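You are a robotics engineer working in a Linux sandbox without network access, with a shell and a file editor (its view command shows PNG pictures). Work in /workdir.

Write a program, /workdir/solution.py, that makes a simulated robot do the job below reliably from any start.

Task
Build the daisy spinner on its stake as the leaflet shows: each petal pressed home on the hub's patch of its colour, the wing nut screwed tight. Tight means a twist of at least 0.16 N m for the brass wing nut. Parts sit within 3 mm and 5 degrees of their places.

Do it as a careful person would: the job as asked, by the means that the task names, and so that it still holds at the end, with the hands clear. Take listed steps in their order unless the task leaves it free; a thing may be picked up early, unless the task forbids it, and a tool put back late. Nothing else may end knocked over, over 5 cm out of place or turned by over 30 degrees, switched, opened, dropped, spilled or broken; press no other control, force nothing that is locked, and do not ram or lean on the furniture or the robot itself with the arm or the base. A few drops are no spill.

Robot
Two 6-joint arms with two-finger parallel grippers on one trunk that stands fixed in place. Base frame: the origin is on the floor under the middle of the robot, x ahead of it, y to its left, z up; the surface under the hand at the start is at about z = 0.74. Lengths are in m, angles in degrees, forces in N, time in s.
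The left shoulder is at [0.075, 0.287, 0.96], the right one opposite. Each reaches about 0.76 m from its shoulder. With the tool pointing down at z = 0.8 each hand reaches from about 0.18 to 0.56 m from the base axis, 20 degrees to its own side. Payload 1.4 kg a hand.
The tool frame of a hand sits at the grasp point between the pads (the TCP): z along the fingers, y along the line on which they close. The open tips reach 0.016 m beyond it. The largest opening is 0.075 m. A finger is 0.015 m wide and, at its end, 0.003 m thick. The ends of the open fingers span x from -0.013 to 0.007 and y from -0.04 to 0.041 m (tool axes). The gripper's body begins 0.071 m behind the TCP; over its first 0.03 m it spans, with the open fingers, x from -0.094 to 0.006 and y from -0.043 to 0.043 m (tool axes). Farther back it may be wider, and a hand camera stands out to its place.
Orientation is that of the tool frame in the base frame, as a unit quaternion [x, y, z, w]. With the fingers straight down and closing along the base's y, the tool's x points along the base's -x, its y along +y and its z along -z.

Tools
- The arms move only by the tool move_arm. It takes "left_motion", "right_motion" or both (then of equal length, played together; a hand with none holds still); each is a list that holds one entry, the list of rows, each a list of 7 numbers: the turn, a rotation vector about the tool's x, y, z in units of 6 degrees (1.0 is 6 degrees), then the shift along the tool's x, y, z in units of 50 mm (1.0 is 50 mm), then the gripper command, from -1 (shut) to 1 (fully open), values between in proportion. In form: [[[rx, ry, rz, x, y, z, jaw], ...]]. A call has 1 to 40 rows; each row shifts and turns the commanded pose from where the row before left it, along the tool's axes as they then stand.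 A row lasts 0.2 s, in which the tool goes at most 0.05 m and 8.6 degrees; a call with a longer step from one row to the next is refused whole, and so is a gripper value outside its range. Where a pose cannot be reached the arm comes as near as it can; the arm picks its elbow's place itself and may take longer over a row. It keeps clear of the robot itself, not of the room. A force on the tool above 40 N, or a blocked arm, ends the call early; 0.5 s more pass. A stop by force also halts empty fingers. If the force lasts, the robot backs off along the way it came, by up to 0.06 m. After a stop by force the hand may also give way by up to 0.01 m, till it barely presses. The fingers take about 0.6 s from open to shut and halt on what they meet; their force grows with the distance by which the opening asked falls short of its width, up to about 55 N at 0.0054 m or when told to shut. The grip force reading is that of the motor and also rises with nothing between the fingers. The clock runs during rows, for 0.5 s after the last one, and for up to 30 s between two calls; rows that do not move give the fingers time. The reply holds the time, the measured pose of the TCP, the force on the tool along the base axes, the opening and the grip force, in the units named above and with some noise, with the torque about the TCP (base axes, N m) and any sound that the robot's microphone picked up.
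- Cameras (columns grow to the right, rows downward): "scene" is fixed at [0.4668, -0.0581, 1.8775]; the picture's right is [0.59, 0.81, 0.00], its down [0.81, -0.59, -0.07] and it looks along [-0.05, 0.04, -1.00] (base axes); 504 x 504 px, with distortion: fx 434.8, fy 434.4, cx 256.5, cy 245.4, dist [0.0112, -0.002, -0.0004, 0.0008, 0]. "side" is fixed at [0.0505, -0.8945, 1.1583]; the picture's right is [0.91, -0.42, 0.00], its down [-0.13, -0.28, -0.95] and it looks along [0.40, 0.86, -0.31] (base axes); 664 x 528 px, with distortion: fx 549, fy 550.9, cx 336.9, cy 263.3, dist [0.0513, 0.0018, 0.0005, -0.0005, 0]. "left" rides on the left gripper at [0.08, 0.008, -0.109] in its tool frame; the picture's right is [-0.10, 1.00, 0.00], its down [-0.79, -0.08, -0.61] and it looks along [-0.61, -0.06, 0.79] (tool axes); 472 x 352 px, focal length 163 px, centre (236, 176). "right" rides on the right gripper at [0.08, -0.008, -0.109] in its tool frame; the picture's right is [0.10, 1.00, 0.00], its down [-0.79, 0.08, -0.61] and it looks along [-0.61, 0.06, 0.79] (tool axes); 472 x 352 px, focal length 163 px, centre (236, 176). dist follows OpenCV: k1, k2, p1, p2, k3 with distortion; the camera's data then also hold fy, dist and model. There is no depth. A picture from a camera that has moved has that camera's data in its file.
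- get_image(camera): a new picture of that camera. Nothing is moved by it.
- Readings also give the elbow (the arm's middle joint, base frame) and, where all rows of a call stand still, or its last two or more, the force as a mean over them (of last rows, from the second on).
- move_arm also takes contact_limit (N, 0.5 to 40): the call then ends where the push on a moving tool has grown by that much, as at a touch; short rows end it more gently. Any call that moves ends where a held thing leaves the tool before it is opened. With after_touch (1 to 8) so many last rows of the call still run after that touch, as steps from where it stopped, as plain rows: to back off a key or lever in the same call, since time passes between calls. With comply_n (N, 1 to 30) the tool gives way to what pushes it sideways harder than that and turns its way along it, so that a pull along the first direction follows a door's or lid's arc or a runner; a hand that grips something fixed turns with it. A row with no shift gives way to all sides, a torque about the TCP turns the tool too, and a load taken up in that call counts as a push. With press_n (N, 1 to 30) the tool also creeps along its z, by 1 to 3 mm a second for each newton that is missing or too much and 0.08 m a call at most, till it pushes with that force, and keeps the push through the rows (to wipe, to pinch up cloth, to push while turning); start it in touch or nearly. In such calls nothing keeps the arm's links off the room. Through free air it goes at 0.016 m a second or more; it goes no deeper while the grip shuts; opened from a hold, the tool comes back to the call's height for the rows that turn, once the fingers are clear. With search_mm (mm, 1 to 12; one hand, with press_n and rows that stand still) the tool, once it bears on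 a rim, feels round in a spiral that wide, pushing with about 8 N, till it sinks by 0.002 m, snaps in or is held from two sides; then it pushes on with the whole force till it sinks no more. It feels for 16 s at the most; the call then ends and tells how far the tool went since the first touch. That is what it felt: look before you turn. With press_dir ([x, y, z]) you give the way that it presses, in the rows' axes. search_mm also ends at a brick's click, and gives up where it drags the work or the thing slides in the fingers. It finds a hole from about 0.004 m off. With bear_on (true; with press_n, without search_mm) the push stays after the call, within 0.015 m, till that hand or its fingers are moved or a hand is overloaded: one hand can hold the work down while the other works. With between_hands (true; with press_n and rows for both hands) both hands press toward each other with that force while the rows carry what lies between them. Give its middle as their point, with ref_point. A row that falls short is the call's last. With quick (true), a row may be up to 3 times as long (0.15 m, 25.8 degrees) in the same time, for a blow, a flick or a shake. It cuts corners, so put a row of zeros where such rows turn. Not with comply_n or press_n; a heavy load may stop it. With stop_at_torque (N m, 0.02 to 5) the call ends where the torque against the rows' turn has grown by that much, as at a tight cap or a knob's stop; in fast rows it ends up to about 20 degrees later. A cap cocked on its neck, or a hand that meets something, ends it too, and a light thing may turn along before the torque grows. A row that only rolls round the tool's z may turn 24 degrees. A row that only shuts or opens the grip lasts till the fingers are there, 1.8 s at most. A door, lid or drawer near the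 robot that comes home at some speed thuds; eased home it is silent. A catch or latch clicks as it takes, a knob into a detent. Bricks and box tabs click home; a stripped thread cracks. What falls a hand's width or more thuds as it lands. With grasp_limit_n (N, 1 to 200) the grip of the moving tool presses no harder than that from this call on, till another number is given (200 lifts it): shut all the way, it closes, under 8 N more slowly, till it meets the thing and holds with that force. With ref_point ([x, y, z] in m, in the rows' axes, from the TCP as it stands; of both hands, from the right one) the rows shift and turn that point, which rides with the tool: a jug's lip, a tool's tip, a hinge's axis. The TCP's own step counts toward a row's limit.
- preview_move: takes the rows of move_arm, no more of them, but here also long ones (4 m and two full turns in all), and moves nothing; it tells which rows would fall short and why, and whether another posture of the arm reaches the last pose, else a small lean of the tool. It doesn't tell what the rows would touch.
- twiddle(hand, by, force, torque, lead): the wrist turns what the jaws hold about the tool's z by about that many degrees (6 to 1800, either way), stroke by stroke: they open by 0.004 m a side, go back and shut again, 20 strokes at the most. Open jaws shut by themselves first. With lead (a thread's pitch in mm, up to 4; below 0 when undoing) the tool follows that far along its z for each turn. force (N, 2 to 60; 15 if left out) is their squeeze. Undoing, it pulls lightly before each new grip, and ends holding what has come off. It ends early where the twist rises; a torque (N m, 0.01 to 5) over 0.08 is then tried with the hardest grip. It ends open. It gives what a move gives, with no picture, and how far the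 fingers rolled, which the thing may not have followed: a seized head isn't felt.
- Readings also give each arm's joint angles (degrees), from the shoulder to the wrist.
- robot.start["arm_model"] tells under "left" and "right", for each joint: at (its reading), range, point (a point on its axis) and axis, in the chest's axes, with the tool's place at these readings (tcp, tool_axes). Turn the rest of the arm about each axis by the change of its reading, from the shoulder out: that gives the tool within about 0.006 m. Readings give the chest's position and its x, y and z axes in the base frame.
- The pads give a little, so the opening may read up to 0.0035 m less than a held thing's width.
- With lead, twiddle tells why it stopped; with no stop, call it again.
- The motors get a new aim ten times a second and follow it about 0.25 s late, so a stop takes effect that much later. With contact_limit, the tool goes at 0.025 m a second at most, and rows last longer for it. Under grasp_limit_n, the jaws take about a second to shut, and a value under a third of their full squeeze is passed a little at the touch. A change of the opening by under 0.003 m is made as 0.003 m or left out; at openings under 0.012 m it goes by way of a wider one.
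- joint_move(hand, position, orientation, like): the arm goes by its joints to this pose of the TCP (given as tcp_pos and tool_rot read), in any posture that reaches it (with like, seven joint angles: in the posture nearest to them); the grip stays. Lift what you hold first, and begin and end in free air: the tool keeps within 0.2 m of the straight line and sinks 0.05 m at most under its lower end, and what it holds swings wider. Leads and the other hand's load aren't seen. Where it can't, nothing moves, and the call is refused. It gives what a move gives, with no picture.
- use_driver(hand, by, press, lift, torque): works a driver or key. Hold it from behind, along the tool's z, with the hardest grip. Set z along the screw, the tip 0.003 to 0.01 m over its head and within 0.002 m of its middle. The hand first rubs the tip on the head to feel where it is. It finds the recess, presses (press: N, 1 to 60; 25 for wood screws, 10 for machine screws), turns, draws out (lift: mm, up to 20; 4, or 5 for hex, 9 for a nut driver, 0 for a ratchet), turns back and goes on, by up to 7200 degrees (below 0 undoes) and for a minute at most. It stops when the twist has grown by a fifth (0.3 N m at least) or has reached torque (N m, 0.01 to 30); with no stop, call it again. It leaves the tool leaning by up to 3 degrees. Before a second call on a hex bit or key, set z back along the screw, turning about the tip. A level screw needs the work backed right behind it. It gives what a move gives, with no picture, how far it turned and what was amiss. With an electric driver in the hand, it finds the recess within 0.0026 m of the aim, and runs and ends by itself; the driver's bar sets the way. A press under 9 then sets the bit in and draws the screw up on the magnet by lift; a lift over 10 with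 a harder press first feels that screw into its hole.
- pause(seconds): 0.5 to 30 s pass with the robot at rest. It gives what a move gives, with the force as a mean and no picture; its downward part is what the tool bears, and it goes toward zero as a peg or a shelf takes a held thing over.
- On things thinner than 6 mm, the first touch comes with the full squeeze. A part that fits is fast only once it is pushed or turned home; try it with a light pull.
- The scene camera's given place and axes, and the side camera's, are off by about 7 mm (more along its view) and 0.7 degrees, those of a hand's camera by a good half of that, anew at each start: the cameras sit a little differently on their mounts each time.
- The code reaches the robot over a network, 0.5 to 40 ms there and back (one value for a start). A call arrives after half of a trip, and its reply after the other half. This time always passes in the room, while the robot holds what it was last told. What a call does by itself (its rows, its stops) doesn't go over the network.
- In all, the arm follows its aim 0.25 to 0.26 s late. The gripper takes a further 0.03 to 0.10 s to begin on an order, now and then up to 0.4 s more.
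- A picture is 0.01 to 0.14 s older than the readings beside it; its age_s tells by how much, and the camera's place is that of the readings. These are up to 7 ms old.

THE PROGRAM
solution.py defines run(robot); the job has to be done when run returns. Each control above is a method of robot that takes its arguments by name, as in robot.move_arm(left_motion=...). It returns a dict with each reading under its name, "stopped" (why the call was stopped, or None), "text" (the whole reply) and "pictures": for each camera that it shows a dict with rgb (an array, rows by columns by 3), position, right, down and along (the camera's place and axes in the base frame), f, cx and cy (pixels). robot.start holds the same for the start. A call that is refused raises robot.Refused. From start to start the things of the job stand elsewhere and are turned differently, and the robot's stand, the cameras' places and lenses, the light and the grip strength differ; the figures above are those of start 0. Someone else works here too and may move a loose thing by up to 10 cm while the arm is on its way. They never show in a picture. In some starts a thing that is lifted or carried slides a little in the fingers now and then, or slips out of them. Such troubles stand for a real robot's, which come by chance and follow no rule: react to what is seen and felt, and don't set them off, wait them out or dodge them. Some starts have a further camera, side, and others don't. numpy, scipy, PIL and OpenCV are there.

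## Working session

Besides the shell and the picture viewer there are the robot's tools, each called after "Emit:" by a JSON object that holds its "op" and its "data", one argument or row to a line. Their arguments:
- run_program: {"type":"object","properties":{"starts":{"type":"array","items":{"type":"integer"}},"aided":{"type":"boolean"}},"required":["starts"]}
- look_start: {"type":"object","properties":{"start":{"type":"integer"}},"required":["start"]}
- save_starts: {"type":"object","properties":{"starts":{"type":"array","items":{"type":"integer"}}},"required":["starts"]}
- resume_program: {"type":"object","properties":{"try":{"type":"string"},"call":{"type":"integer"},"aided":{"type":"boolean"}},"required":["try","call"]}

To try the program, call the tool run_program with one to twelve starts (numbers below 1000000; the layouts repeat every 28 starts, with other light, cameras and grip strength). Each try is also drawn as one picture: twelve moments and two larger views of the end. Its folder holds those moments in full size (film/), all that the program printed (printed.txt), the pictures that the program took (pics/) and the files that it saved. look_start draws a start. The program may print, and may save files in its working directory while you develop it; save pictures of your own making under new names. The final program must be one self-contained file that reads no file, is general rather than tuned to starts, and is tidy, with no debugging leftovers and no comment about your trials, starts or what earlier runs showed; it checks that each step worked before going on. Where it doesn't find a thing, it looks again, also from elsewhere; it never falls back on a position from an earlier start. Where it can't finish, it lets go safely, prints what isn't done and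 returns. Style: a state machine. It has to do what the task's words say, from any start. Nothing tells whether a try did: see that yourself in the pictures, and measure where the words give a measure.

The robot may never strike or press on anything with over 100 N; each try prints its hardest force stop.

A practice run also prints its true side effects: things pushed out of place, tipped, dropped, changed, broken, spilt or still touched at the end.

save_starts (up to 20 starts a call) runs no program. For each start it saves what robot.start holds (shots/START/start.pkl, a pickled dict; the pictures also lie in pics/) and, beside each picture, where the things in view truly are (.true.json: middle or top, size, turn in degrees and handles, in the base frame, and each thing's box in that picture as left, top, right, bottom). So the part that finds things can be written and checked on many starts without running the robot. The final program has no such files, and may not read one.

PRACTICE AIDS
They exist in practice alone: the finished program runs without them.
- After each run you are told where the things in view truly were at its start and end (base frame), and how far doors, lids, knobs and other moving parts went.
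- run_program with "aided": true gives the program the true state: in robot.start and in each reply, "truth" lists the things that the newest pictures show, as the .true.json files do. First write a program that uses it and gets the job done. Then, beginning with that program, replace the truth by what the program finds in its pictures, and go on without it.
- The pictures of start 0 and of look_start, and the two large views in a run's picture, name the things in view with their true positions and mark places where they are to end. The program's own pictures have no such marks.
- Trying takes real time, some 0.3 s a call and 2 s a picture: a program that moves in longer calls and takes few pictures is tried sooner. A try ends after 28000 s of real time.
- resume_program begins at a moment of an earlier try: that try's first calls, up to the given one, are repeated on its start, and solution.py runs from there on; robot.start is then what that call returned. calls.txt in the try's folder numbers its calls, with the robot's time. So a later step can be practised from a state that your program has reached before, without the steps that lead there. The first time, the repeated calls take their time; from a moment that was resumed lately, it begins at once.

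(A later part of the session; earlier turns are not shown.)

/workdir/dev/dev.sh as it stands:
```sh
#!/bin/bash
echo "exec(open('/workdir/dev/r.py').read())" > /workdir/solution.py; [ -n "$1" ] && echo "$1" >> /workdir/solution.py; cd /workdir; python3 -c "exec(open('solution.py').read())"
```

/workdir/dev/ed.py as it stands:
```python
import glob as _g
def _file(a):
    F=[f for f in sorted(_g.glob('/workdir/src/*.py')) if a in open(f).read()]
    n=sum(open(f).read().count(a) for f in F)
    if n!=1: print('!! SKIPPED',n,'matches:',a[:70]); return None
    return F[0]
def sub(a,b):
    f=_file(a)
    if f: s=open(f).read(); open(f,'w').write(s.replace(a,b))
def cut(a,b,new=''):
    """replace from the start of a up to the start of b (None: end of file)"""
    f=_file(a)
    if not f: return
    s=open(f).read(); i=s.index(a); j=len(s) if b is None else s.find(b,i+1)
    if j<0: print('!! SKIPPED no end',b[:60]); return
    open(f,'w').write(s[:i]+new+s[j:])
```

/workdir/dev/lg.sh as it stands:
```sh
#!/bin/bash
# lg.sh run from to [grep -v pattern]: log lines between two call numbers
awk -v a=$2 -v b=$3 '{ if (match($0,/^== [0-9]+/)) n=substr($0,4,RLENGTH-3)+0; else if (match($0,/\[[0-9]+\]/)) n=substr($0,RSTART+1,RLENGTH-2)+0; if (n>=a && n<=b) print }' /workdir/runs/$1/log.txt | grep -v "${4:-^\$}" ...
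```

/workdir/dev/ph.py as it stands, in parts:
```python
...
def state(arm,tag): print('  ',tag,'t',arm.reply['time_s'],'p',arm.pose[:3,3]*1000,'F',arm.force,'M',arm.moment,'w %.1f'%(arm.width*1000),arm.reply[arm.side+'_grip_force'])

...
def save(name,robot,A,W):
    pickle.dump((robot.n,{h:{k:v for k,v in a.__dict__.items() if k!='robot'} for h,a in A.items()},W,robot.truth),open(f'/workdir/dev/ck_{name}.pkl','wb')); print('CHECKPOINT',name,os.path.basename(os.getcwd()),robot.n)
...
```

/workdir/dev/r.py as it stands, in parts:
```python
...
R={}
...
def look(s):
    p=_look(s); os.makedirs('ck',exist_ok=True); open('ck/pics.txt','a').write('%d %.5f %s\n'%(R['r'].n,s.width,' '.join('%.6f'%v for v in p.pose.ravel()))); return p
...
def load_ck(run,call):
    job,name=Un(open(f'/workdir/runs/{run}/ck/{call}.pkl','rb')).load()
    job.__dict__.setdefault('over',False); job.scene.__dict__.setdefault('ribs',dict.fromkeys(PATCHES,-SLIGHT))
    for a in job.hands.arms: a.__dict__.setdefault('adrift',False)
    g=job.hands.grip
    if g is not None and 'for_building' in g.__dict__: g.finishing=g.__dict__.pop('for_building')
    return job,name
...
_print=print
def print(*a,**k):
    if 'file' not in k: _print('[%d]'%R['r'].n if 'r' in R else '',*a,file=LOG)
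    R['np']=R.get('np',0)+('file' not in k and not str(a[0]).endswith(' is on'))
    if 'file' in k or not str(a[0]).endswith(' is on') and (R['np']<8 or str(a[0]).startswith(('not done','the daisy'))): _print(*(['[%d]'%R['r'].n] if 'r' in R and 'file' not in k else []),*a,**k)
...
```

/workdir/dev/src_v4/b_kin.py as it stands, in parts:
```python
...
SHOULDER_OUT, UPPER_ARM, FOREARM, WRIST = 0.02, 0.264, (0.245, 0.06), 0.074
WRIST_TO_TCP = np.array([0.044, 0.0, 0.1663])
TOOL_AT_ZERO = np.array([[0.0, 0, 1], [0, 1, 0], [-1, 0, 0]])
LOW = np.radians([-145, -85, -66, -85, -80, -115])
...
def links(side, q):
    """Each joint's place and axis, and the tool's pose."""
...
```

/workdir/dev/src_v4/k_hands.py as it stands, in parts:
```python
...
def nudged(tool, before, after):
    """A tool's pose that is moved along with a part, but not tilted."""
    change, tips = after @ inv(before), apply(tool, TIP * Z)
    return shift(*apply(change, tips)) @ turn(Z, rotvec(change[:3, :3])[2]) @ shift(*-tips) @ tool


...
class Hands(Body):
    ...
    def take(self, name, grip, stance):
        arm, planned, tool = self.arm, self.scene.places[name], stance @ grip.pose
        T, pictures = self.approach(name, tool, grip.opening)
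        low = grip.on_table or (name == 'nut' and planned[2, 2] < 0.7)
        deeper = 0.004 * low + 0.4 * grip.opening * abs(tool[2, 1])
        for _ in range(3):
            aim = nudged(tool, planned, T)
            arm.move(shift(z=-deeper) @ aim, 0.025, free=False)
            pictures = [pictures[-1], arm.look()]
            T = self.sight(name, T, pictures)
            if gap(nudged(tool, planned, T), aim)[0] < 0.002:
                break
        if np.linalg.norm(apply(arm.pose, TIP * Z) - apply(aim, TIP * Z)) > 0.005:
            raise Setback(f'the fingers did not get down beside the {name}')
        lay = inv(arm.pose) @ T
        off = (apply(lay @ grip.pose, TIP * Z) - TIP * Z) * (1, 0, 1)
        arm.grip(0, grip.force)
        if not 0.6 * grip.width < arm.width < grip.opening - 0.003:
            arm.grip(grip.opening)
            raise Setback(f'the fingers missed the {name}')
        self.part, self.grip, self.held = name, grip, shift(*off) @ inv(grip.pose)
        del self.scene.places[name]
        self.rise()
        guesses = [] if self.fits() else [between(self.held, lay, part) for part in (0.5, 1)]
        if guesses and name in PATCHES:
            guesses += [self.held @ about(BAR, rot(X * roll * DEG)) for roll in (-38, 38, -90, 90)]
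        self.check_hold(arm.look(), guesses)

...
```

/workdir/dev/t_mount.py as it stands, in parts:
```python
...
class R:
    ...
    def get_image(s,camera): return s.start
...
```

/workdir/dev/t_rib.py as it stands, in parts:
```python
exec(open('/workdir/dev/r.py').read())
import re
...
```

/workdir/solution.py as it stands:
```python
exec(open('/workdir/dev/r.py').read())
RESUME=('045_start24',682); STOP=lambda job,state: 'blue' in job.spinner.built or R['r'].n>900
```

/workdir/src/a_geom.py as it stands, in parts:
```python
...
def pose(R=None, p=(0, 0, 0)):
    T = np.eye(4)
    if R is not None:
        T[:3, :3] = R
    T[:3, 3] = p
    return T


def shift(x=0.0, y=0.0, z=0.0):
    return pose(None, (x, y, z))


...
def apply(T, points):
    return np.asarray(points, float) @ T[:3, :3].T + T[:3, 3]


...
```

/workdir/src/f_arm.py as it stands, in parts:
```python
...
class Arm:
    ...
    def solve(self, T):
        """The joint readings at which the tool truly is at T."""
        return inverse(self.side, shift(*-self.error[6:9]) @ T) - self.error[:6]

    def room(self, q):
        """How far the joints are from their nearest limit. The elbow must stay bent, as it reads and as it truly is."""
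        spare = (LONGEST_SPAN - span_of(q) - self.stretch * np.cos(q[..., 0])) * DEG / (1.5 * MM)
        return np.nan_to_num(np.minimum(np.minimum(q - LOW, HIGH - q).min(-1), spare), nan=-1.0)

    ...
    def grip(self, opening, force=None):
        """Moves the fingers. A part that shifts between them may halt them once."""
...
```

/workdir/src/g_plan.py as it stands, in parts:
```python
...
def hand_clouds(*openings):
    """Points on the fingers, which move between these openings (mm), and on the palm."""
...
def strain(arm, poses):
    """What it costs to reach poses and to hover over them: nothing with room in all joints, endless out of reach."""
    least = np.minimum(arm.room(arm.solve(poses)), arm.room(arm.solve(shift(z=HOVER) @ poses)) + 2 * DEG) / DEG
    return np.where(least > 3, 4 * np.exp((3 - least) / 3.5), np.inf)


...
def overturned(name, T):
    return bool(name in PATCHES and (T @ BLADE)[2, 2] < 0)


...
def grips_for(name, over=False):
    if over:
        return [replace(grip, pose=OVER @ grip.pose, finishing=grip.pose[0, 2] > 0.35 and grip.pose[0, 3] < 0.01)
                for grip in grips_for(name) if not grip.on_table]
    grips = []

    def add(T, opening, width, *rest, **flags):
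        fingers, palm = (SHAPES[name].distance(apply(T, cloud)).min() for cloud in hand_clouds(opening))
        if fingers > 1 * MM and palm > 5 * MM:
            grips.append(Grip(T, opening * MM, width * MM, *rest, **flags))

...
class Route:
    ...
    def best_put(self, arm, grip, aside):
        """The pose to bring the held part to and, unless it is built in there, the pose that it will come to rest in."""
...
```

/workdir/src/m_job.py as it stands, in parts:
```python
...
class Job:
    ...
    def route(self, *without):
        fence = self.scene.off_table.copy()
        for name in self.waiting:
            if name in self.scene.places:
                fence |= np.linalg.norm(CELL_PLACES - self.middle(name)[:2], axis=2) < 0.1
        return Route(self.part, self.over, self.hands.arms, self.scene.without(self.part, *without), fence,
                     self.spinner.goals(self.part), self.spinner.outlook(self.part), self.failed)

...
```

```bash
cd /workdir; W=175 dev/lg.sh 047_start24 700 905 "bare\|track\|choose\|decide" 
```

```text
 [700] check_hold -> 0.8183 chg [-0.1 -0. 0.2 -0.1 -0.4 -0.3] plan [-0. -2.8 0.3 -1. 0.1 -0.3] w13.3
 [700] sight_seat -> [-172.6 -0.3 -0.2 391.8 109.4 789.7] rel [-0.2 0.7 1.3 -0.9 -0.5 -1.6]
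 [703] check_hold -> 0.8217 chg [0. -0. 0.1 0. -0.2 -0. ] plan [-0. -2.8 0.4 -0.9 -0. -0.3] w13.3
 [703] sight_seat -> [-173.9 -0.1 -0.3 391.6 109.7 789.7] rel [0.2 0.4 1.6 -0.4 -0. -1.3]
 [706] check_hold -> 0.8366 chg [0.1 0. 0.1 -0. -0. -0. ] plan [0.1 -2.8 0.5 -1. -0.1 -0.4] w13.3
 [706] sight_seat -> [-174.2 0.3 -0.1 391.2 109.9 789.4] rel [-0.4 -0. 0.9 -0.7 -0.2 -1.5]
[715] build_petal: the blue petal did not snap home; it may be upside down
== 715 t921 cpu1 recover blue left
== 717 t924 cpu1 carry blue aside left
 [717] best_put left G(p-39 [2. 0. 6.] o22) True -> ([90. 0. -13. 257. -142. 741.6],[90. 0. -13. 257. -142. 741.6]) 
 [720] check_hold -> 0.8568 chg [0.1 0.8 -0.7 -0.1 0.4 0.1] plan [0.2 -2. -0.2 -1. 0.3 -0.3] w13.3
 [722] down miss [1.9 -4.8 7. ] F[-1. -1. 3.]
 [723] grip 0.021 -> None w21.2
== 724 t936 cpu4 study blue left
 [732] update blue -> 0.8801 [92. 2.5 159. 254.5 -145.8 754.6] rib 1.9
 [732] update first rack -> 0.8939 [-89.5 0. 0. 396.5 -118.4 740. ]
 [732] best_take [92. 2.5 159. 254.5 -145.8 754.6] False -> (4.651,right,G(p24 [2. -0. 6.] o28),[92. 2.5 173. 255.9 -145.8 755. ]) 
== 732 t953 cpu5 take blue right
 [735] sight blue [92. 2.5 159. 254.5 -145.8 754.6] -> [91.6 2.6 159.9 252.8 -142.4 750.8] 
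 [737] sight blue [91.6 2.6 159.9 252.8 -142.4 750.8] -> [91.6 3.3 159.4 252.6 -143.9 753.1] 
 [738] down miss [-1.2 -3.3 -2.4] F[-1. 0. 5.]
 [739] sight blue [91.6 3.3 159.4 252.6 -143.9 753.1] -> [91.5 3.2 159. 252.6 -143.5 752.9] 
[739] take: the fingers did not get down beside the blue
== 739 t960 cpu6 recover blue right
== 740 t962 cpu6 calibrate blue right
== 740 t962 cpu6 study blue right
 [746] update blue -> 0.8921 [91.4 2.5 159. 252.1 -147.4 754.6] rib 1.8
 [746] update first rack -> 0.8536 [-89.6 0. 0. 393.7 -120.3 740. ]
 [746] best_take [91.4 2.5 159. 252.1 -147.4 754.6] False -> (4.928,right,G(p25 [0. -0. 6.] o28),[91.4 2.5 180. 254.2 -147.3 755. ]) 
== 746 t969 cpu7 take blue right
 [749] sight blue [91.4 2.5 159. 252.1 -147.4 754.6] -> [91. 2.8 160.1 251.8 -144.2 753.3] 
 [751] sight blue [91. 2.8 160.1 251.8 -144.2 753.3] -> [91.3 0.4 160.7 251.4 -144.6 749.6] 
 [752] down miss [-1.9 -1.4 -0.8] F[-0. 1. 0.]
 [753] sight blue [91.3 0.4 160.7 251.4 -144.6 749.6] -> [91.1 2.4 159.3 250.5 -144. 752.7] 
 [754] down miss [1.5 -1.3 2. ] F[-0. 1. -1.]
 [755] sight blue [91.1 2.4 159.3 250.5 -144. 752.7] -> [91.2 2.1 159.4 250.6 -144.4 752.6] 
 [756] grip 0 200 -> None w13.3
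 [758] check_hold -> 0.7755 chg [0.7 8.6 0.1 -0.3 -0.2 -0. ] plan [0.7 8.6 0.1 0.8 -0.2 2. ] w13.3
== 758 t981 cpu7 carry blue right
 [758] best_put right G(p16 [-1. 0. 4.] o28) False -> ([90. 2.5 159. 499. -329.9 754.6],[90. 2.5 159. 499. -329.9 754.6]) 
 [761] check_hold -> 0.8835 chg [0.9 1.8 -0.1 0.1 0.1 0.1] plan [1.6 10.3 -0.1 0.9 -0.1 2. ] w13.3
 [763] down miss [-0.2 -0. -1.6] F[0. -0. 1.]
 [764] grip 0.0218 -> None w21.5
== 765 t992 cpu9 study blue right
 [771] update blue -> 0.8484 [90.2 2.5 159. 500.5 -331.1 754.6] rib 0.6
 [771] best_take [90.2 2.5 159. 500.5 -331.1 754.6] False -> (4.484,right,G(p25 [0. -0. 6.] o28),[90.2 2.5 173. 501.8 -331. 755. ]) 
== 771 t997 cpu11 take blue right
 [774] sight blue [90.2 2.5 159. 500.5 -331.1 754.6] -> [89.7 2.5 158.9 498.6 -330.5 750.1] 
 [776] sight blue [89.7 2.5 158.9 498.6 -330.5 750.1] -> [89.8 2.3 158.8 498.7 -330.6 749.6] 
 [777] down miss [-0.2 -0.1 -0. ] F[0. -0. 0.]
 [778] sight blue [89.8 2.3 158.8 498.7 -330.6 749.6] -> [89.9 1.7 158.4 498.5 -330.9 748.5] 
 [779] grip 0 200 -> None w13.3
 [781] check_hold -> 0.8888 chg [1. 6. 0.3 -0.6 0. -0.9] plan [1. 6. 0.3 -0.7 0. -1.2] w13.3
== 781 t1010 cpu11 carry blue right
 [781] best_put right G(p19 [0. 0. 8.] o28) False -> ([90. 0. 180. 403. -350. 758.9],[90. 2.5 159. 403. -349.9 754.6]) 
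 [784] check_hold -> 0.8969 chg [0.4 0.3 -0. -0.2 0. 0. ] plan [1.4 6.3 0.3 -0.9 0.1 -1.1] w13.3
 [786] down miss [-3.2 1.4 -0.7] F[-0. -0. 2.]
 [787] grip 0.0218 -> None w21.5
== 788 t1019 cpu13 study blue right
 [794] update blue -> 0.8569 [94.8 2.5 159. 403. -349.6 754.6] rib 1.8
 [794] best_take [94.8 2.5 159. 403. -349.6 754.6] False -> (4.484,right,G(p25 [0. -0. 6.] o28),[94.8 2.5 173. 404.4 -349.4 755. ]) 
== 794 t1024 cpu14 take blue right
 [797] sight blue [94.8 2.5 159. 403. -349.6 754.6] -> [94.2 2.5 159.8 400.4 -347.8 751.2] 
 [799] sight blue [94.2 2.5 159.8 400.4 -347.8 751.2] -> [94.2 2.9 159.4 400.4 -347.8 751.6] 
 [800] down miss [-0.3 -0.2 -0.3] F[0. 0. 0.]
 [801] sight blue [94.2 2.9 159.4 400.4 -347.8 751.6] -> [94.4 2.3 159.5 400.6 -348.1 750.6] 
 [802] grip 0 200 -> None w13.3
 [804] check_hold -> 0.8915 chg [1.1 8.4 -0.1 -1.7 -0. -0.1] plan [1.1 8.4 -0.1 -1.9 -0. -0.7] w13.3
== 804 t1035 cpu14 carry blue right
 [804] best_put right G(p17 [1. 0. 7.] o28) False -> ([90. 0. 180. 403. -350. 758.9],[90. 2.5 159. 403. -349.9 754.6]) 
 [807] check_hold -> 0.9138 chg [0.4 0.6 -0.1 -0.2 0.1 0.3] plan [1.5 8.9 -0.2 -2.1 0.1 -0.3] w13.3
 [809] down miss [-1. 0.4 0.4] F[0. -0. 1.]
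 [810] grip 0.0218 -> None w21.5
== 811 t1044 cpu16 study blue right
 [817] update blue -> 0.8524 [91.5 2.5 159. 405.4 -349.5 754.6] rib 1.7
 [817] best_take [91.5 2.5 159. 405.4 -349.5 754.6] False -> (4.484,right,G(p25 [0. -0. 6.] o28),[91.5 2.5 173. 406.8 -349.4 755. ]) 
== 817 t1049 cpu17 take blue right
 [820] sight blue [91.5 2.5 159. 405.4 -349.5 754.6] -> [90.8 3. 159.8 403.3 -347.7 751.7] 
 [822] sight blue [90.8 3. 159.8 403.3 -347.7 751.7] -> [90.7 2.9 159.9 403.3 -347.9 751.3] 
 [823] down miss [-1.1 0.7 -1.7] F[-1. -1. 2.]
 [824] sight blue [90.7 2.9 159.9 403.3 -347.9 751.3] -> [90.8 2.4 159.9 403.5 -347.7 750.8] 
 [825] grip 0 200 -> None w13.6
 [827] check_hold -> 0.8781 chg [1. 6.1 0.4 -0.4 0.1 -1.4] plan [1. 6.1 0.4 -1.1 0.1 -3.8] w13.6
== 827 t1060 cpu18 carry blue right
 [827] best_put right G(p19 [0. 0. 10.] o28) False -> ([90. 0. 180. 403. -350. 758.9],[90. 2.5 159. 403. -349.9 754.6]) 
 [830] check_hold -> 0.8933 chg [0.1 -0.2 -0.1 0.1 0. -0.5] plan [1.1 5.9 0.3 -1. 0.1 -4.3] w13.6
 [832] down miss [-2.4 0.1 -0.4] F[-1. 1. 0.]
 [833] grip 0.0218 -> None w21.5
== 834 t1069 cpu20 study blue right
 [840] update blue -> 0.8635 [91.1 2.5 159. 403.8 -350.5 754.6] rib 1.7
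 [840] best_take [91.1 2.5 159. 403.8 -350.5 754.6] False -> (4.484,right,G(p25 [0. -0. 6.] o28),[91.1 2.5 173. 405.2 -350.5 755. ]) 
== 840 t1074 cpu21 take blue right
 [843] sight blue [91.1 2.5 159. 403.8 -350.5 754.6] -> [90.2 2.2 159.8 401.3 -348.6 750.2] 
 [845] sight blue [90.2 2.2 159.8 401.3 -348.6 750.2] -> [90. 3.1 159.9 401.4 -348.4 751.7] 
 [846] down miss [1.4 -0.4 -0.1] F[-1. 1. 0.]
 [847] sight blue [90. 3.1 159.9 401.4 -348.4 751.7] -> [90.1 2.9 159.3 401.4 -348.7 751.2] 
 [848] grip 0 200 -> None w13.3
 [850] check_hold -> 0.8857 chg [0.8 -10.2 -0.1 1.1 -0.1 8.8] plan [0.8 -10.2 -0.1 1.2 -0.1 7.7] w13.3
== 850 t1085 cpu21 carry blue right
 [850] best_put right G(p35 [-1. 0. -1.] o28) False -> ([60. 66. -0. 607.9 -70.6 837.9],[60. 0. -13. 579.9 -122.2 741.6]) 
 ! [852] stopped in row 24 (right hand): the held thing left the tool; the commanded pose is now the measured one thud ['heard: thud']
[852] carry: the right arm was stopped in row 24 (right hand): the held thing left the tool; the commanded pose is now the measured one
== 852 t1091 cpu21 recover blue right
== 852 t1091 cpu21 calibrate blue right
== 852 t1091 cpu21 search blue right
 [855] update green -> 0.8635 [85. 0.8 -0.4 353. 338.2 764.6] rib -0.3
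 [855] update blue -> 0.8766 [142.7 2.5 159. 685.9 -215.4 754.6] rib 0.3
 [855] update first rack -> 0.9084 [-89.8 0. 0. 398. -116.3 740. ]
 [855] update second rack -> 0.8829 [84.5 0. 0. 417.4 372.5 740. ]
 [855] update centre -> 0.9472 [-1.1 0. 0. 234.9 336.6 740. ]
 [855] update nut -> 0.7119 [68.2 38.7 16.3 318.3 270.2 741.8]
== 855 t1095 cpu22 study blue None
 [861] update blue -> 0.7842 [142.8 2.5 159. 691.3 -225.5 754.6] rib 1.3
 [861] best_take [142.8 2.5 159. 691.3 -225.5 754.6] False -> (12.49,right,G(p-36 [0. -0. 5.] o28),[142.8 2.5 159. 691.3 -225.5 755.5]) 
== 861 t1105 cpu24 take blue right
 [864] sight blue [142.8 2.5 159. 691.3 -225.5 754.6] -> [142.4 2.5 158.6 689.7 -227.9 750.8] 
 [866] sight blue [142.4 2.5 158.6 689.7 -227.9 750.8] -> [142.4 2.8 158.3 688.9 -227.3 751.2] 
 [867] down miss [-1. 0.2 3.3] F[-2. -0. 3.]
 [868] sight blue [142.4 2.8 158.3 688.9 -227.3 751.2] -> [142.2 3.3 157.9 688.7 -226.9 751.1] 
 [869] grip 0 200 -> None w13.3
 [871] check_hold -> 0.841 chg [-0.1 -0.1 0.1 1.1 -0.1 -0.7] plan [-0.1 -0.1 0.1 0.6 -0.1 -0.2] w13.3
== 871 t1117 cpu24 carry blue right
 [871] best_put right G(p-36 [-0. 0. 5.] o28) False -> ([120. 0. -180. 445.5 -303.4 758.9],[120. 2.5 159. 445.5 -303.4 754.6]) 
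 [874] check_hold -> 0.8309 chg [-0.5 0.3 -0.1 -0.4 -0. 0.4] plan [-0.6 0.2 -0. 0.2 -0.1 0.2] w13.3
 [876] down miss [-0.9 -0.6 -0. ] F[-0. 0. -0.]
 [877] grip 0.0218 -> None w22.3
== 878 t1127 cpu26 study blue right
 [884] update blue -> 0.8813 [122.7 2.5 159. 444.8 -301.9 754.6] rib 2.0
 [884] update first rack -> 0.8246 [-89.8 0. 0. 389.3 -121.4 740. ]
 [884] best_take [122.7 2.5 159. 444.8 -301.9 754.6] False -> (4.607,right,G(p25 [0. -0. 6.] o28),[122.7 2.5 173. 446. -301.1 755. ]) 
== 884 t1133 cpu27 take blue right
 [887] sight blue [122.7 2.5 159. 444.8 -301.9 754.6] -> [122.5 2.2 159.3 442.9 -300.7 751.6] 
 [889] sight blue [122.5 2.2 159.3 442.9 -300.7 751.6] -> [122.8 1.7 158.8 442.9 -300.2 750.9] 
 [890] down miss [0.1 -0.3 -1.2] F[1. -1. 3.]
 [891] sight blue [122.8 1.7 158.8 442.9 -300.2 750.9] -> [122.9 1.6 158.7 442.7 -300. 750.4] 
 [892] grip 0 200 -> None w13.3
 [894] check_hold -> 0.9001 chg [1. 7.7 -0.1 -1.1 -0.1 -0.8] plan [1. 7.7 -0.1 -0.6 -0.1 -2.9] w13.3
== 894 t1145 cpu27 carry blue right
 [894] best_put right G(p17 [-0. 0. 9.] o28) False -> ([90. 0. 180. 399. -352. 758.9],[90. 2.5 159. 399. -351.9 754.6]) 
 [897] check_hold -> 0.9104 chg [0.3 0.3 -0. -0.2 0.1 0.1] plan [1.3 8. -0.2 -0.7 0. -2.7] w13.3
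 [899] down miss [-0.1 -0.2 -0.2] F[-1. -0. 1.]
 [900] grip 0.0218 -> None w21.5
== 901 t1155 cpu29 leave_nut blue right
== 901 t1155 cpu29 put_away blue right
== 901 t1155 cpu29 put_away blue right
== 901 t1155 cpu29 lay_down blue right
== 901 t1155 cpu29 park blue right
[901] not done: not built in are blue, green, centre, nut
```

```bash
cd /workdir; cat > /tmp/e3.py <<'P'
exec(open('/workdir/dev/ed.py').read())
sub("finishing=grip.pose[0, 2] > 0.35 and","finishing=grip.pose[0, 2] > 0.55 and")
sub("""            if gap(nudged(tool, planned, T), aim)[0] < 0.002:
                break
        if np.linalg.norm(apply(arm.pose, TIP * Z) - apply(aim, TIP * Z)) > 0.005:
""","""            short = np.linalg.norm(apply(arm.pose, TIP * Z) - apply(aim, TIP * Z))
            if gap(nudged(tool, planned, T), aim)[0] < 0.002 and short < 0.004:
                break
        if short > 0.005:
""")
P
python3 /tmp/e3.py; dev/dev.sh "RESUME=('045_start24',682); STOP=lambda job,state: 'blue' in job.spinner.built or R['r'].n>900"
```

```text
(no output)
```

Emit:
{"op": "resume_program", "data": {
  "try": "045_start24",
  "call": 682,
  "aided": true
}}

```text
start 24: the program ran to its end; ended at 1020 s after 105 calls; force stops 0; side effects: none; picture: runs/048_start24/film.png
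truly, at the start (base frame, m): spinner hub middle [0.208, 0.193, 0.752], turned 86.0 degrees; daisy centre middle [0.238, 0.327, 0.748], turned 61.0 degrees; red petal middle [0.353, -0.002, 0.748], turned 134.0 degrees; orange petal middle [0.53, 0.205, 0.748], turned 174.0 degrees; yellow petal middle [0.543, -0.107, 0.748], turned 0.0 degrees; green petal middle [0.36, 0.376, 0.771], turned -96.0 degrees; blue petal middle [0.206, -0.079, 0.748], turned -2.0 degrees; purple petal middle [0.471, 0.451, 0.751], turned 120.0 degrees; brass wing nut middle [0.364, 0.151, 0.748], turned 166.0 degrees; spinner stake middle [0.307, 0.1, 0.787], turned -90.0 degrees; right petal rack middle [0.4, -0.13, 0.754], turned -90.0 degrees; left petal rack middle [0.421, 0.361, 0.754], turned 84.0 degrees; daisy spinner leaflet middle [0.704, 0.234, 0.873], turned -92.0 degrees
truly, at the end (base frame, m): spinner hub middle [0.422, 0.1, 0.788], turned -58.0 degrees; daisy centre middle [0.238, 0.327, 0.748], turned 61.0 degrees; red petal middle [0.463, 0.033, 0.792], turned -58.0 degrees; orange petal middle [0.5, 0.101, 0.794], turned -58.0 degrees; yellow petal middle [0.456, 0.169, 0.797], turned -55.0 degrees; green petal middle [0.36, 0.376, 0.771], turned -96.0 degrees; blue petal middle [0.345, 0.096, 0.797], turned -56.0 degrees; purple petal middle [0.386, 0.031, 0.794], turned -59.0 degrees; brass wing nut middle [0.324, 0.262, 0.752], turned -120.0 degrees; spinner stake middle [0.305, 0.1, 0.787], turned -90.0 degrees; right petal rack middle [0.4, -0.13, 0.754], turned -90.0 degrees; left petal rack middle [0.421, 0.361, 0.754], turned 84.0 degrees; daisy spinner leaflet middle [0.704, 0.234, 0.873], turned -92.0 degrees
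[709] build_petal: the blue petal did not snap home; it may be upside down
[787] not done: not built in are green, centre, nut
cpu 12 mem 184
```

```bash
cd /workdir; W=175 dev/lg.sh 048_start24 715 905 "bare\|track\|choose\|decide\|sight\|grip\|rack" 
```

```text
 [716] down miss [-0.1 -2.2 5.9] F[-0. 2. 2.]
== 718 t933 cpu3 study blue left
 [726] update blue -> 0.8819 [93.6 2.5 159. 255.3 -142.9 754.6] rib 1.8
 [726] best_take [93.6 2.5 159. 255.3 -142.9 754.6] False -> (4.838,right,G(p36 [2. -0. 5.] o28),[93.6 2.5 173. 256.6 -142.8 755. ]) 
== 726 t950 cpu5 take blue right
 [732] down miss [-1.9 -1. -1.3] F[0. 0. 1.]
 [736] check_hold -> 0.8274 chg [0.7 4.2 0.3 -0.7 0.3 0.7] plan [0.7 4.2 0.3 1.1 0.3 -1.3] w13.3
== 736 t960 cpu5 carry blue right
 [736] best_put right G(p32 [0. -0. 7.] o28) False -> ([90. 66. 0. 267. -201.3 837.9],[90. 0. -13. 268.6 -260. 741.6]) 
 [739] check_hold -> 0.8318 chg [0. 0. -0.2 -0.4 0. -0.1] plan [0.7 4.3 0.1 0.7 0.3 -1.4] w13.3
 [741] down miss [6.2 -2.4 18.9] F[-0. 0. 2.]
== 743 t974 cpu5 study blue right
 [749] update blue -> 0.903 [120.1 0. -13. 293.9 -277.4 741.6] rib -2.0
 [749] best_take [120.1 0. -13. 293.9 -277.4 741.6] False -> (6.771,right,G(p-36 [0. 0. 6.] o28),[120.1 0. -7. 293.3 -277.7 741.4]) 
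== 749 t982 cpu8 take blue right
 [755] down miss [-1. -0.3 0.4] F[-2. 0. 5.]
 [759] check_hold -> 0.8712 chg [0. -0.6 0.3 0.2 -0. 0.5] plan [0. -0.6 0.3 0.7 -0. 1.7] w13.3
== 759 t994 cpu9 carry blue right
 [759] best_put right G(p-37 [-0. 0. 5.] o28) False -> ([-171.9 0. 0.2 392. 109.2 789.7],None) 
== 759 t994 cpu11 build_petal blue right
 [762] check_hold -> 0.7784 chg [-0.1 0. -0. -0.1 0.1 -0. ] plan [-0.1 -0.6 0.2 0.6 0.1 1.7] w13.3
 [765] check_hold -> 0.832 chg [0. -0.1 0.1 0.1 0. -0. ] plan [-0.1 -0.6 0.3 0.7 0.1 1.6] w13.3
 [769] check_hold -> 0.8461 chg [0.1 0.1 -0.1 -0. 0.1 0.2] plan [0.1 -0.6 0.3 0.7 0.2 1.8] w13.3
 [772] settle x3 miss [-0.2 -0.3 -0.3] F[-1. -1. -0.]
 [773] down miss [-1.2 1.9 1.7] F[-1. 1. 2.]
 [776] check_hold -> 0.8522 chg [-0.3 0.2 -0. -0.1 0.1 0.1] plan [-0.2 -0.4 0.2 0.6 0.2 1.9] w13.3
 [779] check_hold -> 0.8408 chg [0. -0. 0. -0. -0. -0.] plan [-0.2 -0.4 0.2 0.6 0.2 1.9] w13.3
 ! [781] None snap ['heard: snap']
[783] the blue is on
 SEAT blue [-0. -0.5 2.4 -0.3 -0.2 0.5]
== 787 t1020 cpu12 leave_nut blue right
== 787 t1020 cpu12 put_away blue right
== 787 t1020 cpu12 put_away blue right
== 787 t1020 cpu12 lay_down blue right
== 787 t1020 cpu12 park blue right
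[787] not done: not built in are green, centre, nut
```

```bash
cd /workdir; grep -E "^(73[6-9]|74[0-3]) " runs/048_start24/calls.txt | cut -c1-250; ls runs/048_start24/film | head -20; cat > /tmp/v.py <<'P'
exec(open('/workdir/dev/r.py').read())
job=load_ck('048_start24',736)[0]; h=job.hands; a=h.arm
drop,rest=job.route().best_put(a,replace(h.grip,pose=inv(h.held)),False)
tool=drop@inv(h.held); print(ypr(tool), tool[:3,:3]); q=a.solve(tool); print(q/DEG, a.bias/DEG, a.error[:6]/DEG); print(links('right',q+a.error[:6])[0])
print(apply(tool,hand_clouds(22)[1]).min(0))
print({k:ypr(v).round() for k,v in job.scene.places.items()})
P
python3 /tmp/v.py; ls runs/048_start24/pics | head -30 | tr '\n' ' '
```

```text
736 960.5 s get_image
737 961.0 s preview_move
738 968.1 s move_arm
739 968.1 s get_image
740 969.7 s move_arm
741 971.4 s move_arm
742 972.3 s move_arm
743 974.1 s move_arm
00_898s.png
01_898s.png
02_950s.png
03_950s.png
04_950s.png
05_950s.png
06_1000s.png
07_1000s.png
08_1000s.png
09_1000s.png
10_1020s.png
11_1020s.png
[  94.38  -82.22  176.06  267.3  -211.06  842.71] [[-0.01  1.   -0.01]
 [ 0.14  0.01  0.99]
 [ 0.99  0.01 -0.14]]
[-24.24  59.3   33.99  64.72  64.58  11.06] [-0.03  0.25 -0.42  0.22  0.13 -0.11] [-0.3   0.36  0.59  3.11 -0.62  4.61]
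[[ 0.06 -0.3   0.96]
 [ 0.08 -0.31  0.96]
 [ 0.29 -0.4   1.09]
 [ 0.32 -0.42  0.84]
 [ 0.26 -0.39  0.82]
 [ 0.26 -0.39  0.82]]
[ 0.22 -0.42  0.76]
{'robot': array([0., 0., 0., 0., 0., 0.]), 'stake': array([  1.,   0.,  -1., 420., 113., 740.]), 'cradle': array([  1.,   0.,  -1., 420., 113., 740.]), 'leaflet': array([ -2.,  -0.,   0., 605., 251., 740.]), 'green': array([ 85.,   1.,  -1., 353., 338., 765.]), 'first rack': array([ -90.,    0.,    0.,  397., -118.,  740.]), 'second rack': array([ 85.,   0.,   0., 417., 373., 740.]), 'centre': array([ -2.,   0.,   0., 235., 337., 740.]), 'nut': array([ 65.,  33.,  13., 319., 271., 741.]), 'hub': array([-52.,  -0.,  -0., 421., 113., 778.]), 'yellow': array([ 68.,   0.,  -0., 432., 140., 790.]), 'orange': array([  8.,  -0.,  -0., 450., 117., 790.]), 'red': array([-52.,  -0.,  -0., 439.,  90., 790.]), 'purple': array([-112.,   -0.,    0.,  410.,   86.,  790.])}
736_left.json 736_left.png 739_left.json 739_left.png 742_left.json 742_left.png 746_left.json 746_left.png 754_left.json 754_left.png 768_left.json 768_left.png 777_right.json 777_right.png 781_right.json 781_right.png 784_right.json 784_right.png 786_right.json 786_right.png 788_right.json 788_right.png 791_right.json 791_right.png 794_right.json 794_right.png 801_right.json 801_right.png 804_right.json 804_right.png 
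```

View /workdir/runs/048_start24/film.png

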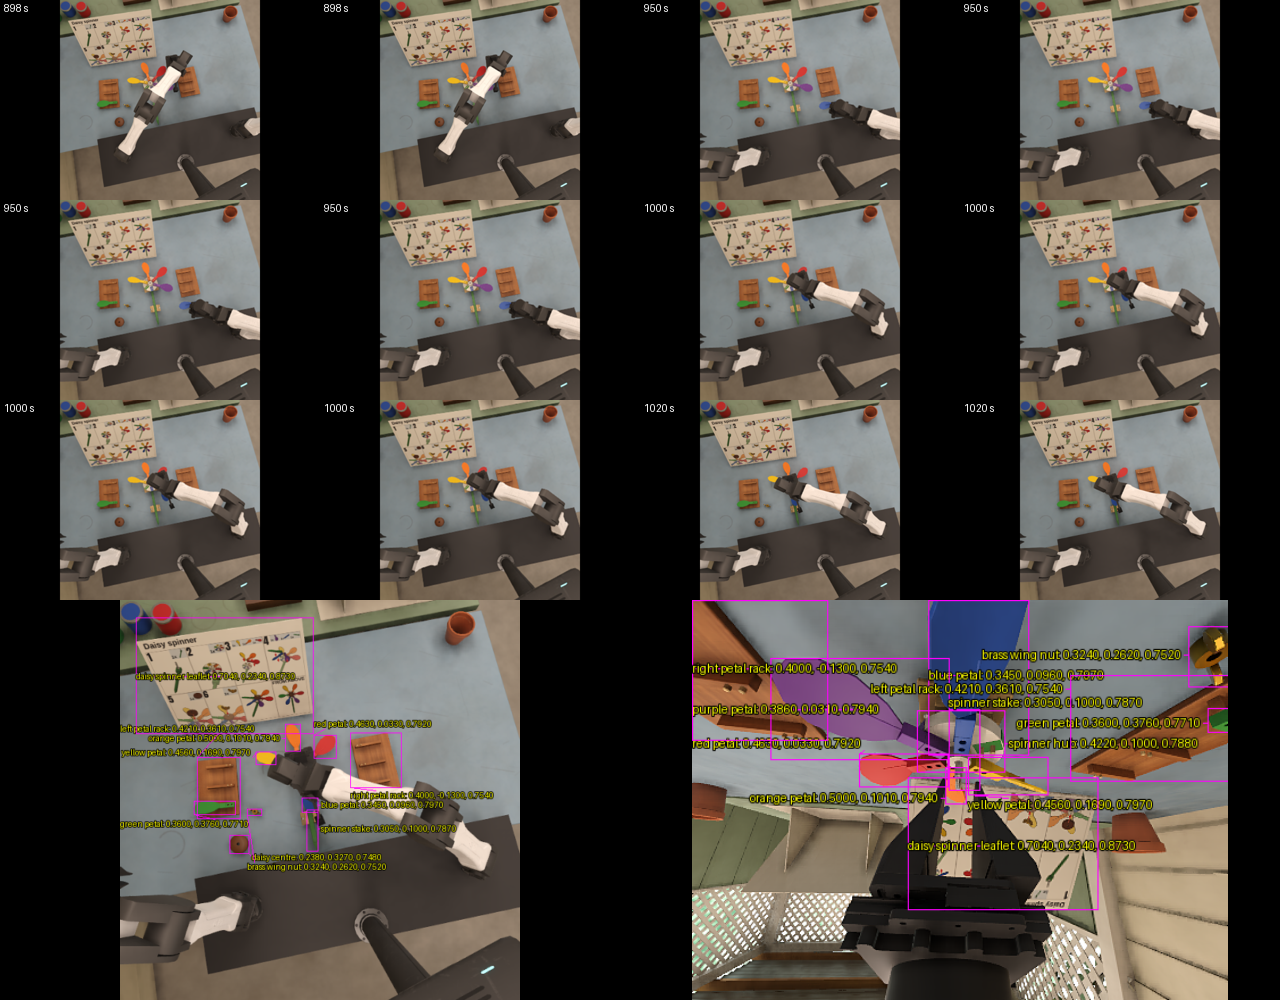

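```bash
cd /workdir; ls shots/24/pics | tr '\n' ' '; cat > dev/p2.py <<'P'
_mv2=Arm.move
def move(s,T,pace=0.1,free=True):
    _mv2(s,T,pace,free)
    if abs(T[2,2])<0.5:
        _print(R['r'].n,'z%.0f'%(T[2,3]*1000),'miss',((apply(s.pose,TIP*Z)-apply(T,TIP*Z))*1000).round(1),'dq',((s.joints-s.solve(T))/DEG).round(1),'q',(s.joints/DEG).round(),'F',s.force.round(),'M',s.moment.round(2))
        s.look()
        for c in ('side','scene'):
            try: s.robot.get_image(camera=c); break
            except Exception as e: pass
Arm.move=move
RESUME=('045_start24',682); STOP=lambda job,state: state.__name__=='decide' and not overturned('blue',job.scene.places['blue']) or R['r'].n>800
P
dev/dev.sh "exec(open('/workdir/dev/p2.py').read())"
```

```text
000_left.json 000_left.png 000_left.true.json 000_right.json 000_right.png 000_right.true.json 000_scene.json 000_scene.png 000_scene.true.json 000_side.json 000_side.png 000_side.true.json 
```

Emit:
{"op": "resume_program", "data": {
  "try": "045_start24",
  "call": 682,
  "aided": true
}}

```text
start 24: the program ran to its end; ended at 990 s after 82 calls; force stops 0; side effects: none; picture: runs/049_start24/film.png
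truly, at the start (base frame, m): spinner hub middle [0.208, 0.193, 0.752], turned 86.0 degrees; daisy centre middle [0.238, 0.327, 0.748], turned 61.0 degrees; red petal middle [0.353, -0.002, 0.748], turned 134.0 degrees; orange petal middle [0.53, 0.205, 0.748], turned 174.0 degrees; yellow petal middle [0.543, -0.107, 0.748], turned 0.0 degrees; green petal middle [0.36, 0.376, 0.771], turned -96.0 degrees; blue petal middle [0.206, -0.079, 0.748], turned -2.0 degrees; purple petal middle [0.471, 0.451, 0.751], turned 120.0 degrees; brass wing nut middle [0.364, 0.151, 0.748], turned 166.0 degrees; spinner stake middle [0.307, 0.1, 0.787], turned -90.0 degrees; right petal rack middle [0.4, -0.13, 0.754], turned -90.0 degrees; left petal rack middle [0.421, 0.361, 0.754], turned 84.0 degrees; daisy spinner leaflet middle [0.704, 0.234, 0.873], turned -92.0 degrees
truly, at the end (base frame, m): spinner hub middle [0.42, 0.1, 0.788], turned -55.0 degrees; daisy centre middle [0.238, 0.327, 0.748], turned 61.0 degrees; red petal middle [0.465, 0.036, 0.793], turned -55.0 degrees; orange petal middle [0.498, 0.106, 0.793], turned -55.0 degrees; yellow petal middle [0.45, 0.171, 0.796], turned -52.0 degrees; green petal middle [0.36, 0.376, 0.771], turned -96.0 degrees; blue petal middle [0.263, -0.263, 0.748], turned -130.0 degrees; purple petal middle [0.388, 0.03, 0.795], turned -56.0 degrees; brass wing nut middle [0.324, 0.262, 0.752], turned -120.0 degrees; left petal rack middle [0.421, 0.361, 0.754], turned 84.0 degrees
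[716] build_petal: the blue petal did not snap home; it may be upside down
747 z860 miss [ 0.3 -1.  -0.3] dq [-0.2  0.4 -0.3  0.3  0.  -0.7] q [-32.  47.  43.  59.  55.  17.] F [0. 0. 1.] M [-0.02  0.02  0.  ]
750 z845 miss [ 2.6 -1.1  5.3] dq [-0.1 -0.6 -0.2  1.5  0.4  0.2] q [-32.  50.  42.  58.  56.  18.] F [ 0. -2.  3.] M [0.03 0.03 0.  ]
754 z896 miss [-0.7  0.3  1.4] dq [-0.  -0.2  0.1  0.4 -0.1  0.1] q [-32.  38.  45.  67.  56.  18.] F [-0.  0. -1.] M [0.03 0.   0.02]
[764] not done: not built in are blue, green, centre, nut
cpu 7 mem 179
```

```bash
cd /workdir; ls runs/049_start24/pics | grep side.png; python3 - <<'P'
from PIL import Image
import glob
f=sorted(glob.glob('/workdir/runs/049_start24/pics/*side.png'))[-3:]
ims=[Image.open(x) for x in f[1:]]; W=Image.new('RGB',(ims[0].width*2,ims[0].height))
for i,m in enumerate(ims): W.paste(m,(i*m.width,0))
W.save('/workdir/view/a.png')
P
```

```text
804_side.png
807_side.png
811_side.png
```

View /workdir/view/a.png

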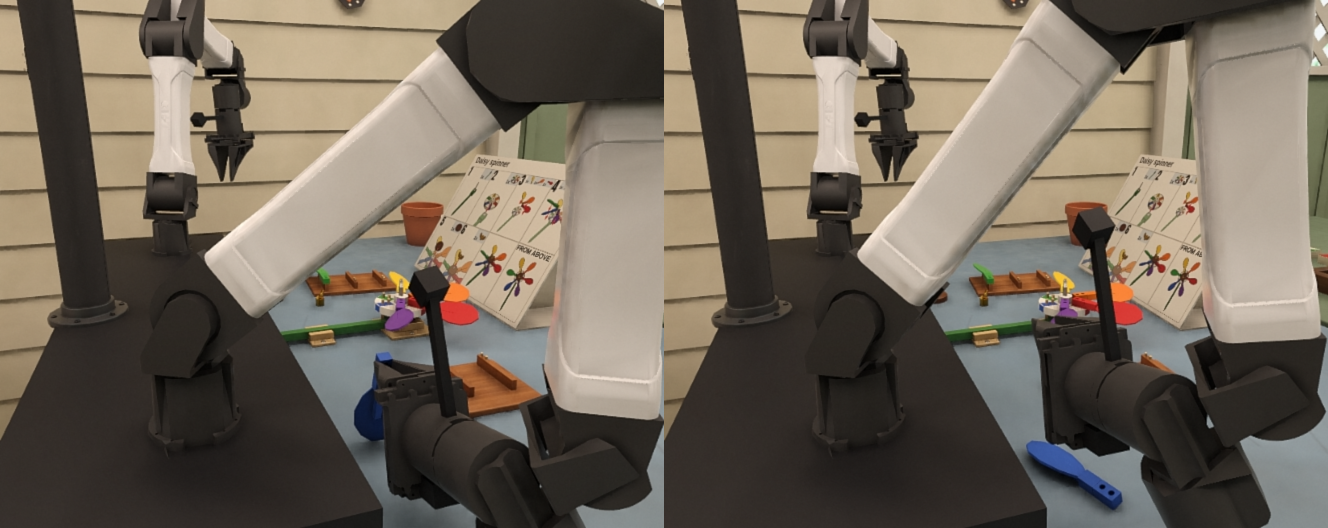

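```bash
cd /workdir; cat > /tmp/e4.py <<'P'
exec(open('/workdir/dev/ed.py').read())
sub("""    least = np.minimum(arm.room(arm.solve(poses)), arm.room(arm.solve(shift(z=HOVER) @ poses)) + 2 * DEG) / DEG
    return np.where(least > 3, 4 * np.exp((3 - least) / 3.5), np.inf)
""","""    q = arm.solve(poses)
    least = np.minimum(arm.room(q), arm.room(arm.solve(shift(z=HOVER) @ poses)) + 2 * DEG) / DEG
    motor_height = poses[:, 2, 3] - poses[:, 2, :3] @ WRIST_TO_TCP + WRIST_MOTOR * np.cos(q[:, 1:4].sum(1)) - TABLE
    return np.where((least > 3) & (motor_height > 0.04), 4 * np.exp((3 - least) / 3.5), np.inf)
""")
sub("WRIST_TO_TCP = np.array([0.044, 0.0, 0.1663])\n","WRIST_TO_TCP, WRIST_MOTOR = np.array([0.044, 0.0, 0.1663]), 0.08\n")
P
python3 /tmp/e4.py; (FLIP=1 timeout 550 python3 dev/t_sim.py 24 1 2 > /tmp/o1 2>&1 & FLIP=1 timeout 550 python3 dev/t_sim.py 10 6 12 > /tmp/o2 2>&1; wait); cat /tmp/o1 /tmp/o2
```

```text
24 42s 36 PUSHnut nut-lv red-rv ora-lv hub-l yel-r SLIP yel-rT74 yel-r ora-l SLIP ora-lv ora-lT74 ora-l red-l SLIP red-rT66 red-l pur-lv pur-r SLIP pur-rv pur-rT66 pur-l blu-rv blu-r SLIP blu-rv blu-rT66 blu-l gre-l SLIP gre-lT74 gre-l cen-l nut-l
1 40s 39 pur-lv blu-rv cen-rv hub-l yel-rv yel-r SLIP yel-rv yel-rT74 yel-r ora-l SLIP ora-rv ora-rT66 ora-r red-r SLIP red-rv red-rT66 red-r pur-l SLIP pur-lv pur-rT74 pur-r blu-l SLIP blu-rv blu-rT66 blu-l gre-l SLIP gre-lv gre-lT74 gre-l cen-l nut-lv nut-lv nut-l
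2 50s 38 cen-rv blu-lv red-rv ora-lv hub-l yel-r SLIP yel-lT66 yel-l ora-l SLIP ora-lv ora-lT74 ora-l red-r SLIP red-lv red-lT74 red-l pur-lv pur-l SLIP pur-lv pur-lT74 pur-l blu-l SLIP blu-lv blu-lT74 blu-l gre-l SLIP gre-rT74 gre-r cen-r nut-rv nut-rv nut-l
10 35s 35 cen-rv pur-lv nut-lv red-lv hub-l yel-l SLIP yel-rv yel-rT58 yel-r ora-l SLIP ora-rv ora-rT74 ora-r red-l SLIP red-lT74 red-l pur-l SLIP pur-lT74 pur-l blu-rv blu-l SLIP blu-lv blu-lT74 blu-l gre-l SLIP gre-rT74 gre-r cen-l nut-l
6 27s 37 blu-rv cen-rv ora-rv hub-r yel-r SLIP yel-rv yel-lT74 yel-r ora-r SLIP ora-lv ora-lT74 ora-r red-rv red-r SLIP red-rT66 red-r pur-lv pur-r SLIP pur-rv pur-lT74 pur-r blu-r SLIP blu-rT74 blu-r gre-l SLIP gre-rv gre-lT58 gre-l cen-r nut-rv nut-r
12 20s 33 gre-rv red-rv pur-l!v hub-l yel-rv yel-l SLIP yel-lT58 yel-l ora-r SLIP ora-rv ora-lT66 ora-l red-r SLIP red-lT66 red-l pur-r SLIP pur-lT58 pur-l blu-r SLIP blu-lT74 blu-l gre-r SLIP gre-lT74 gre-l cen-r nut-lv nut-l
```

```bash
cd /workdir; dev/dev.sh
```

```text
(no output)
```

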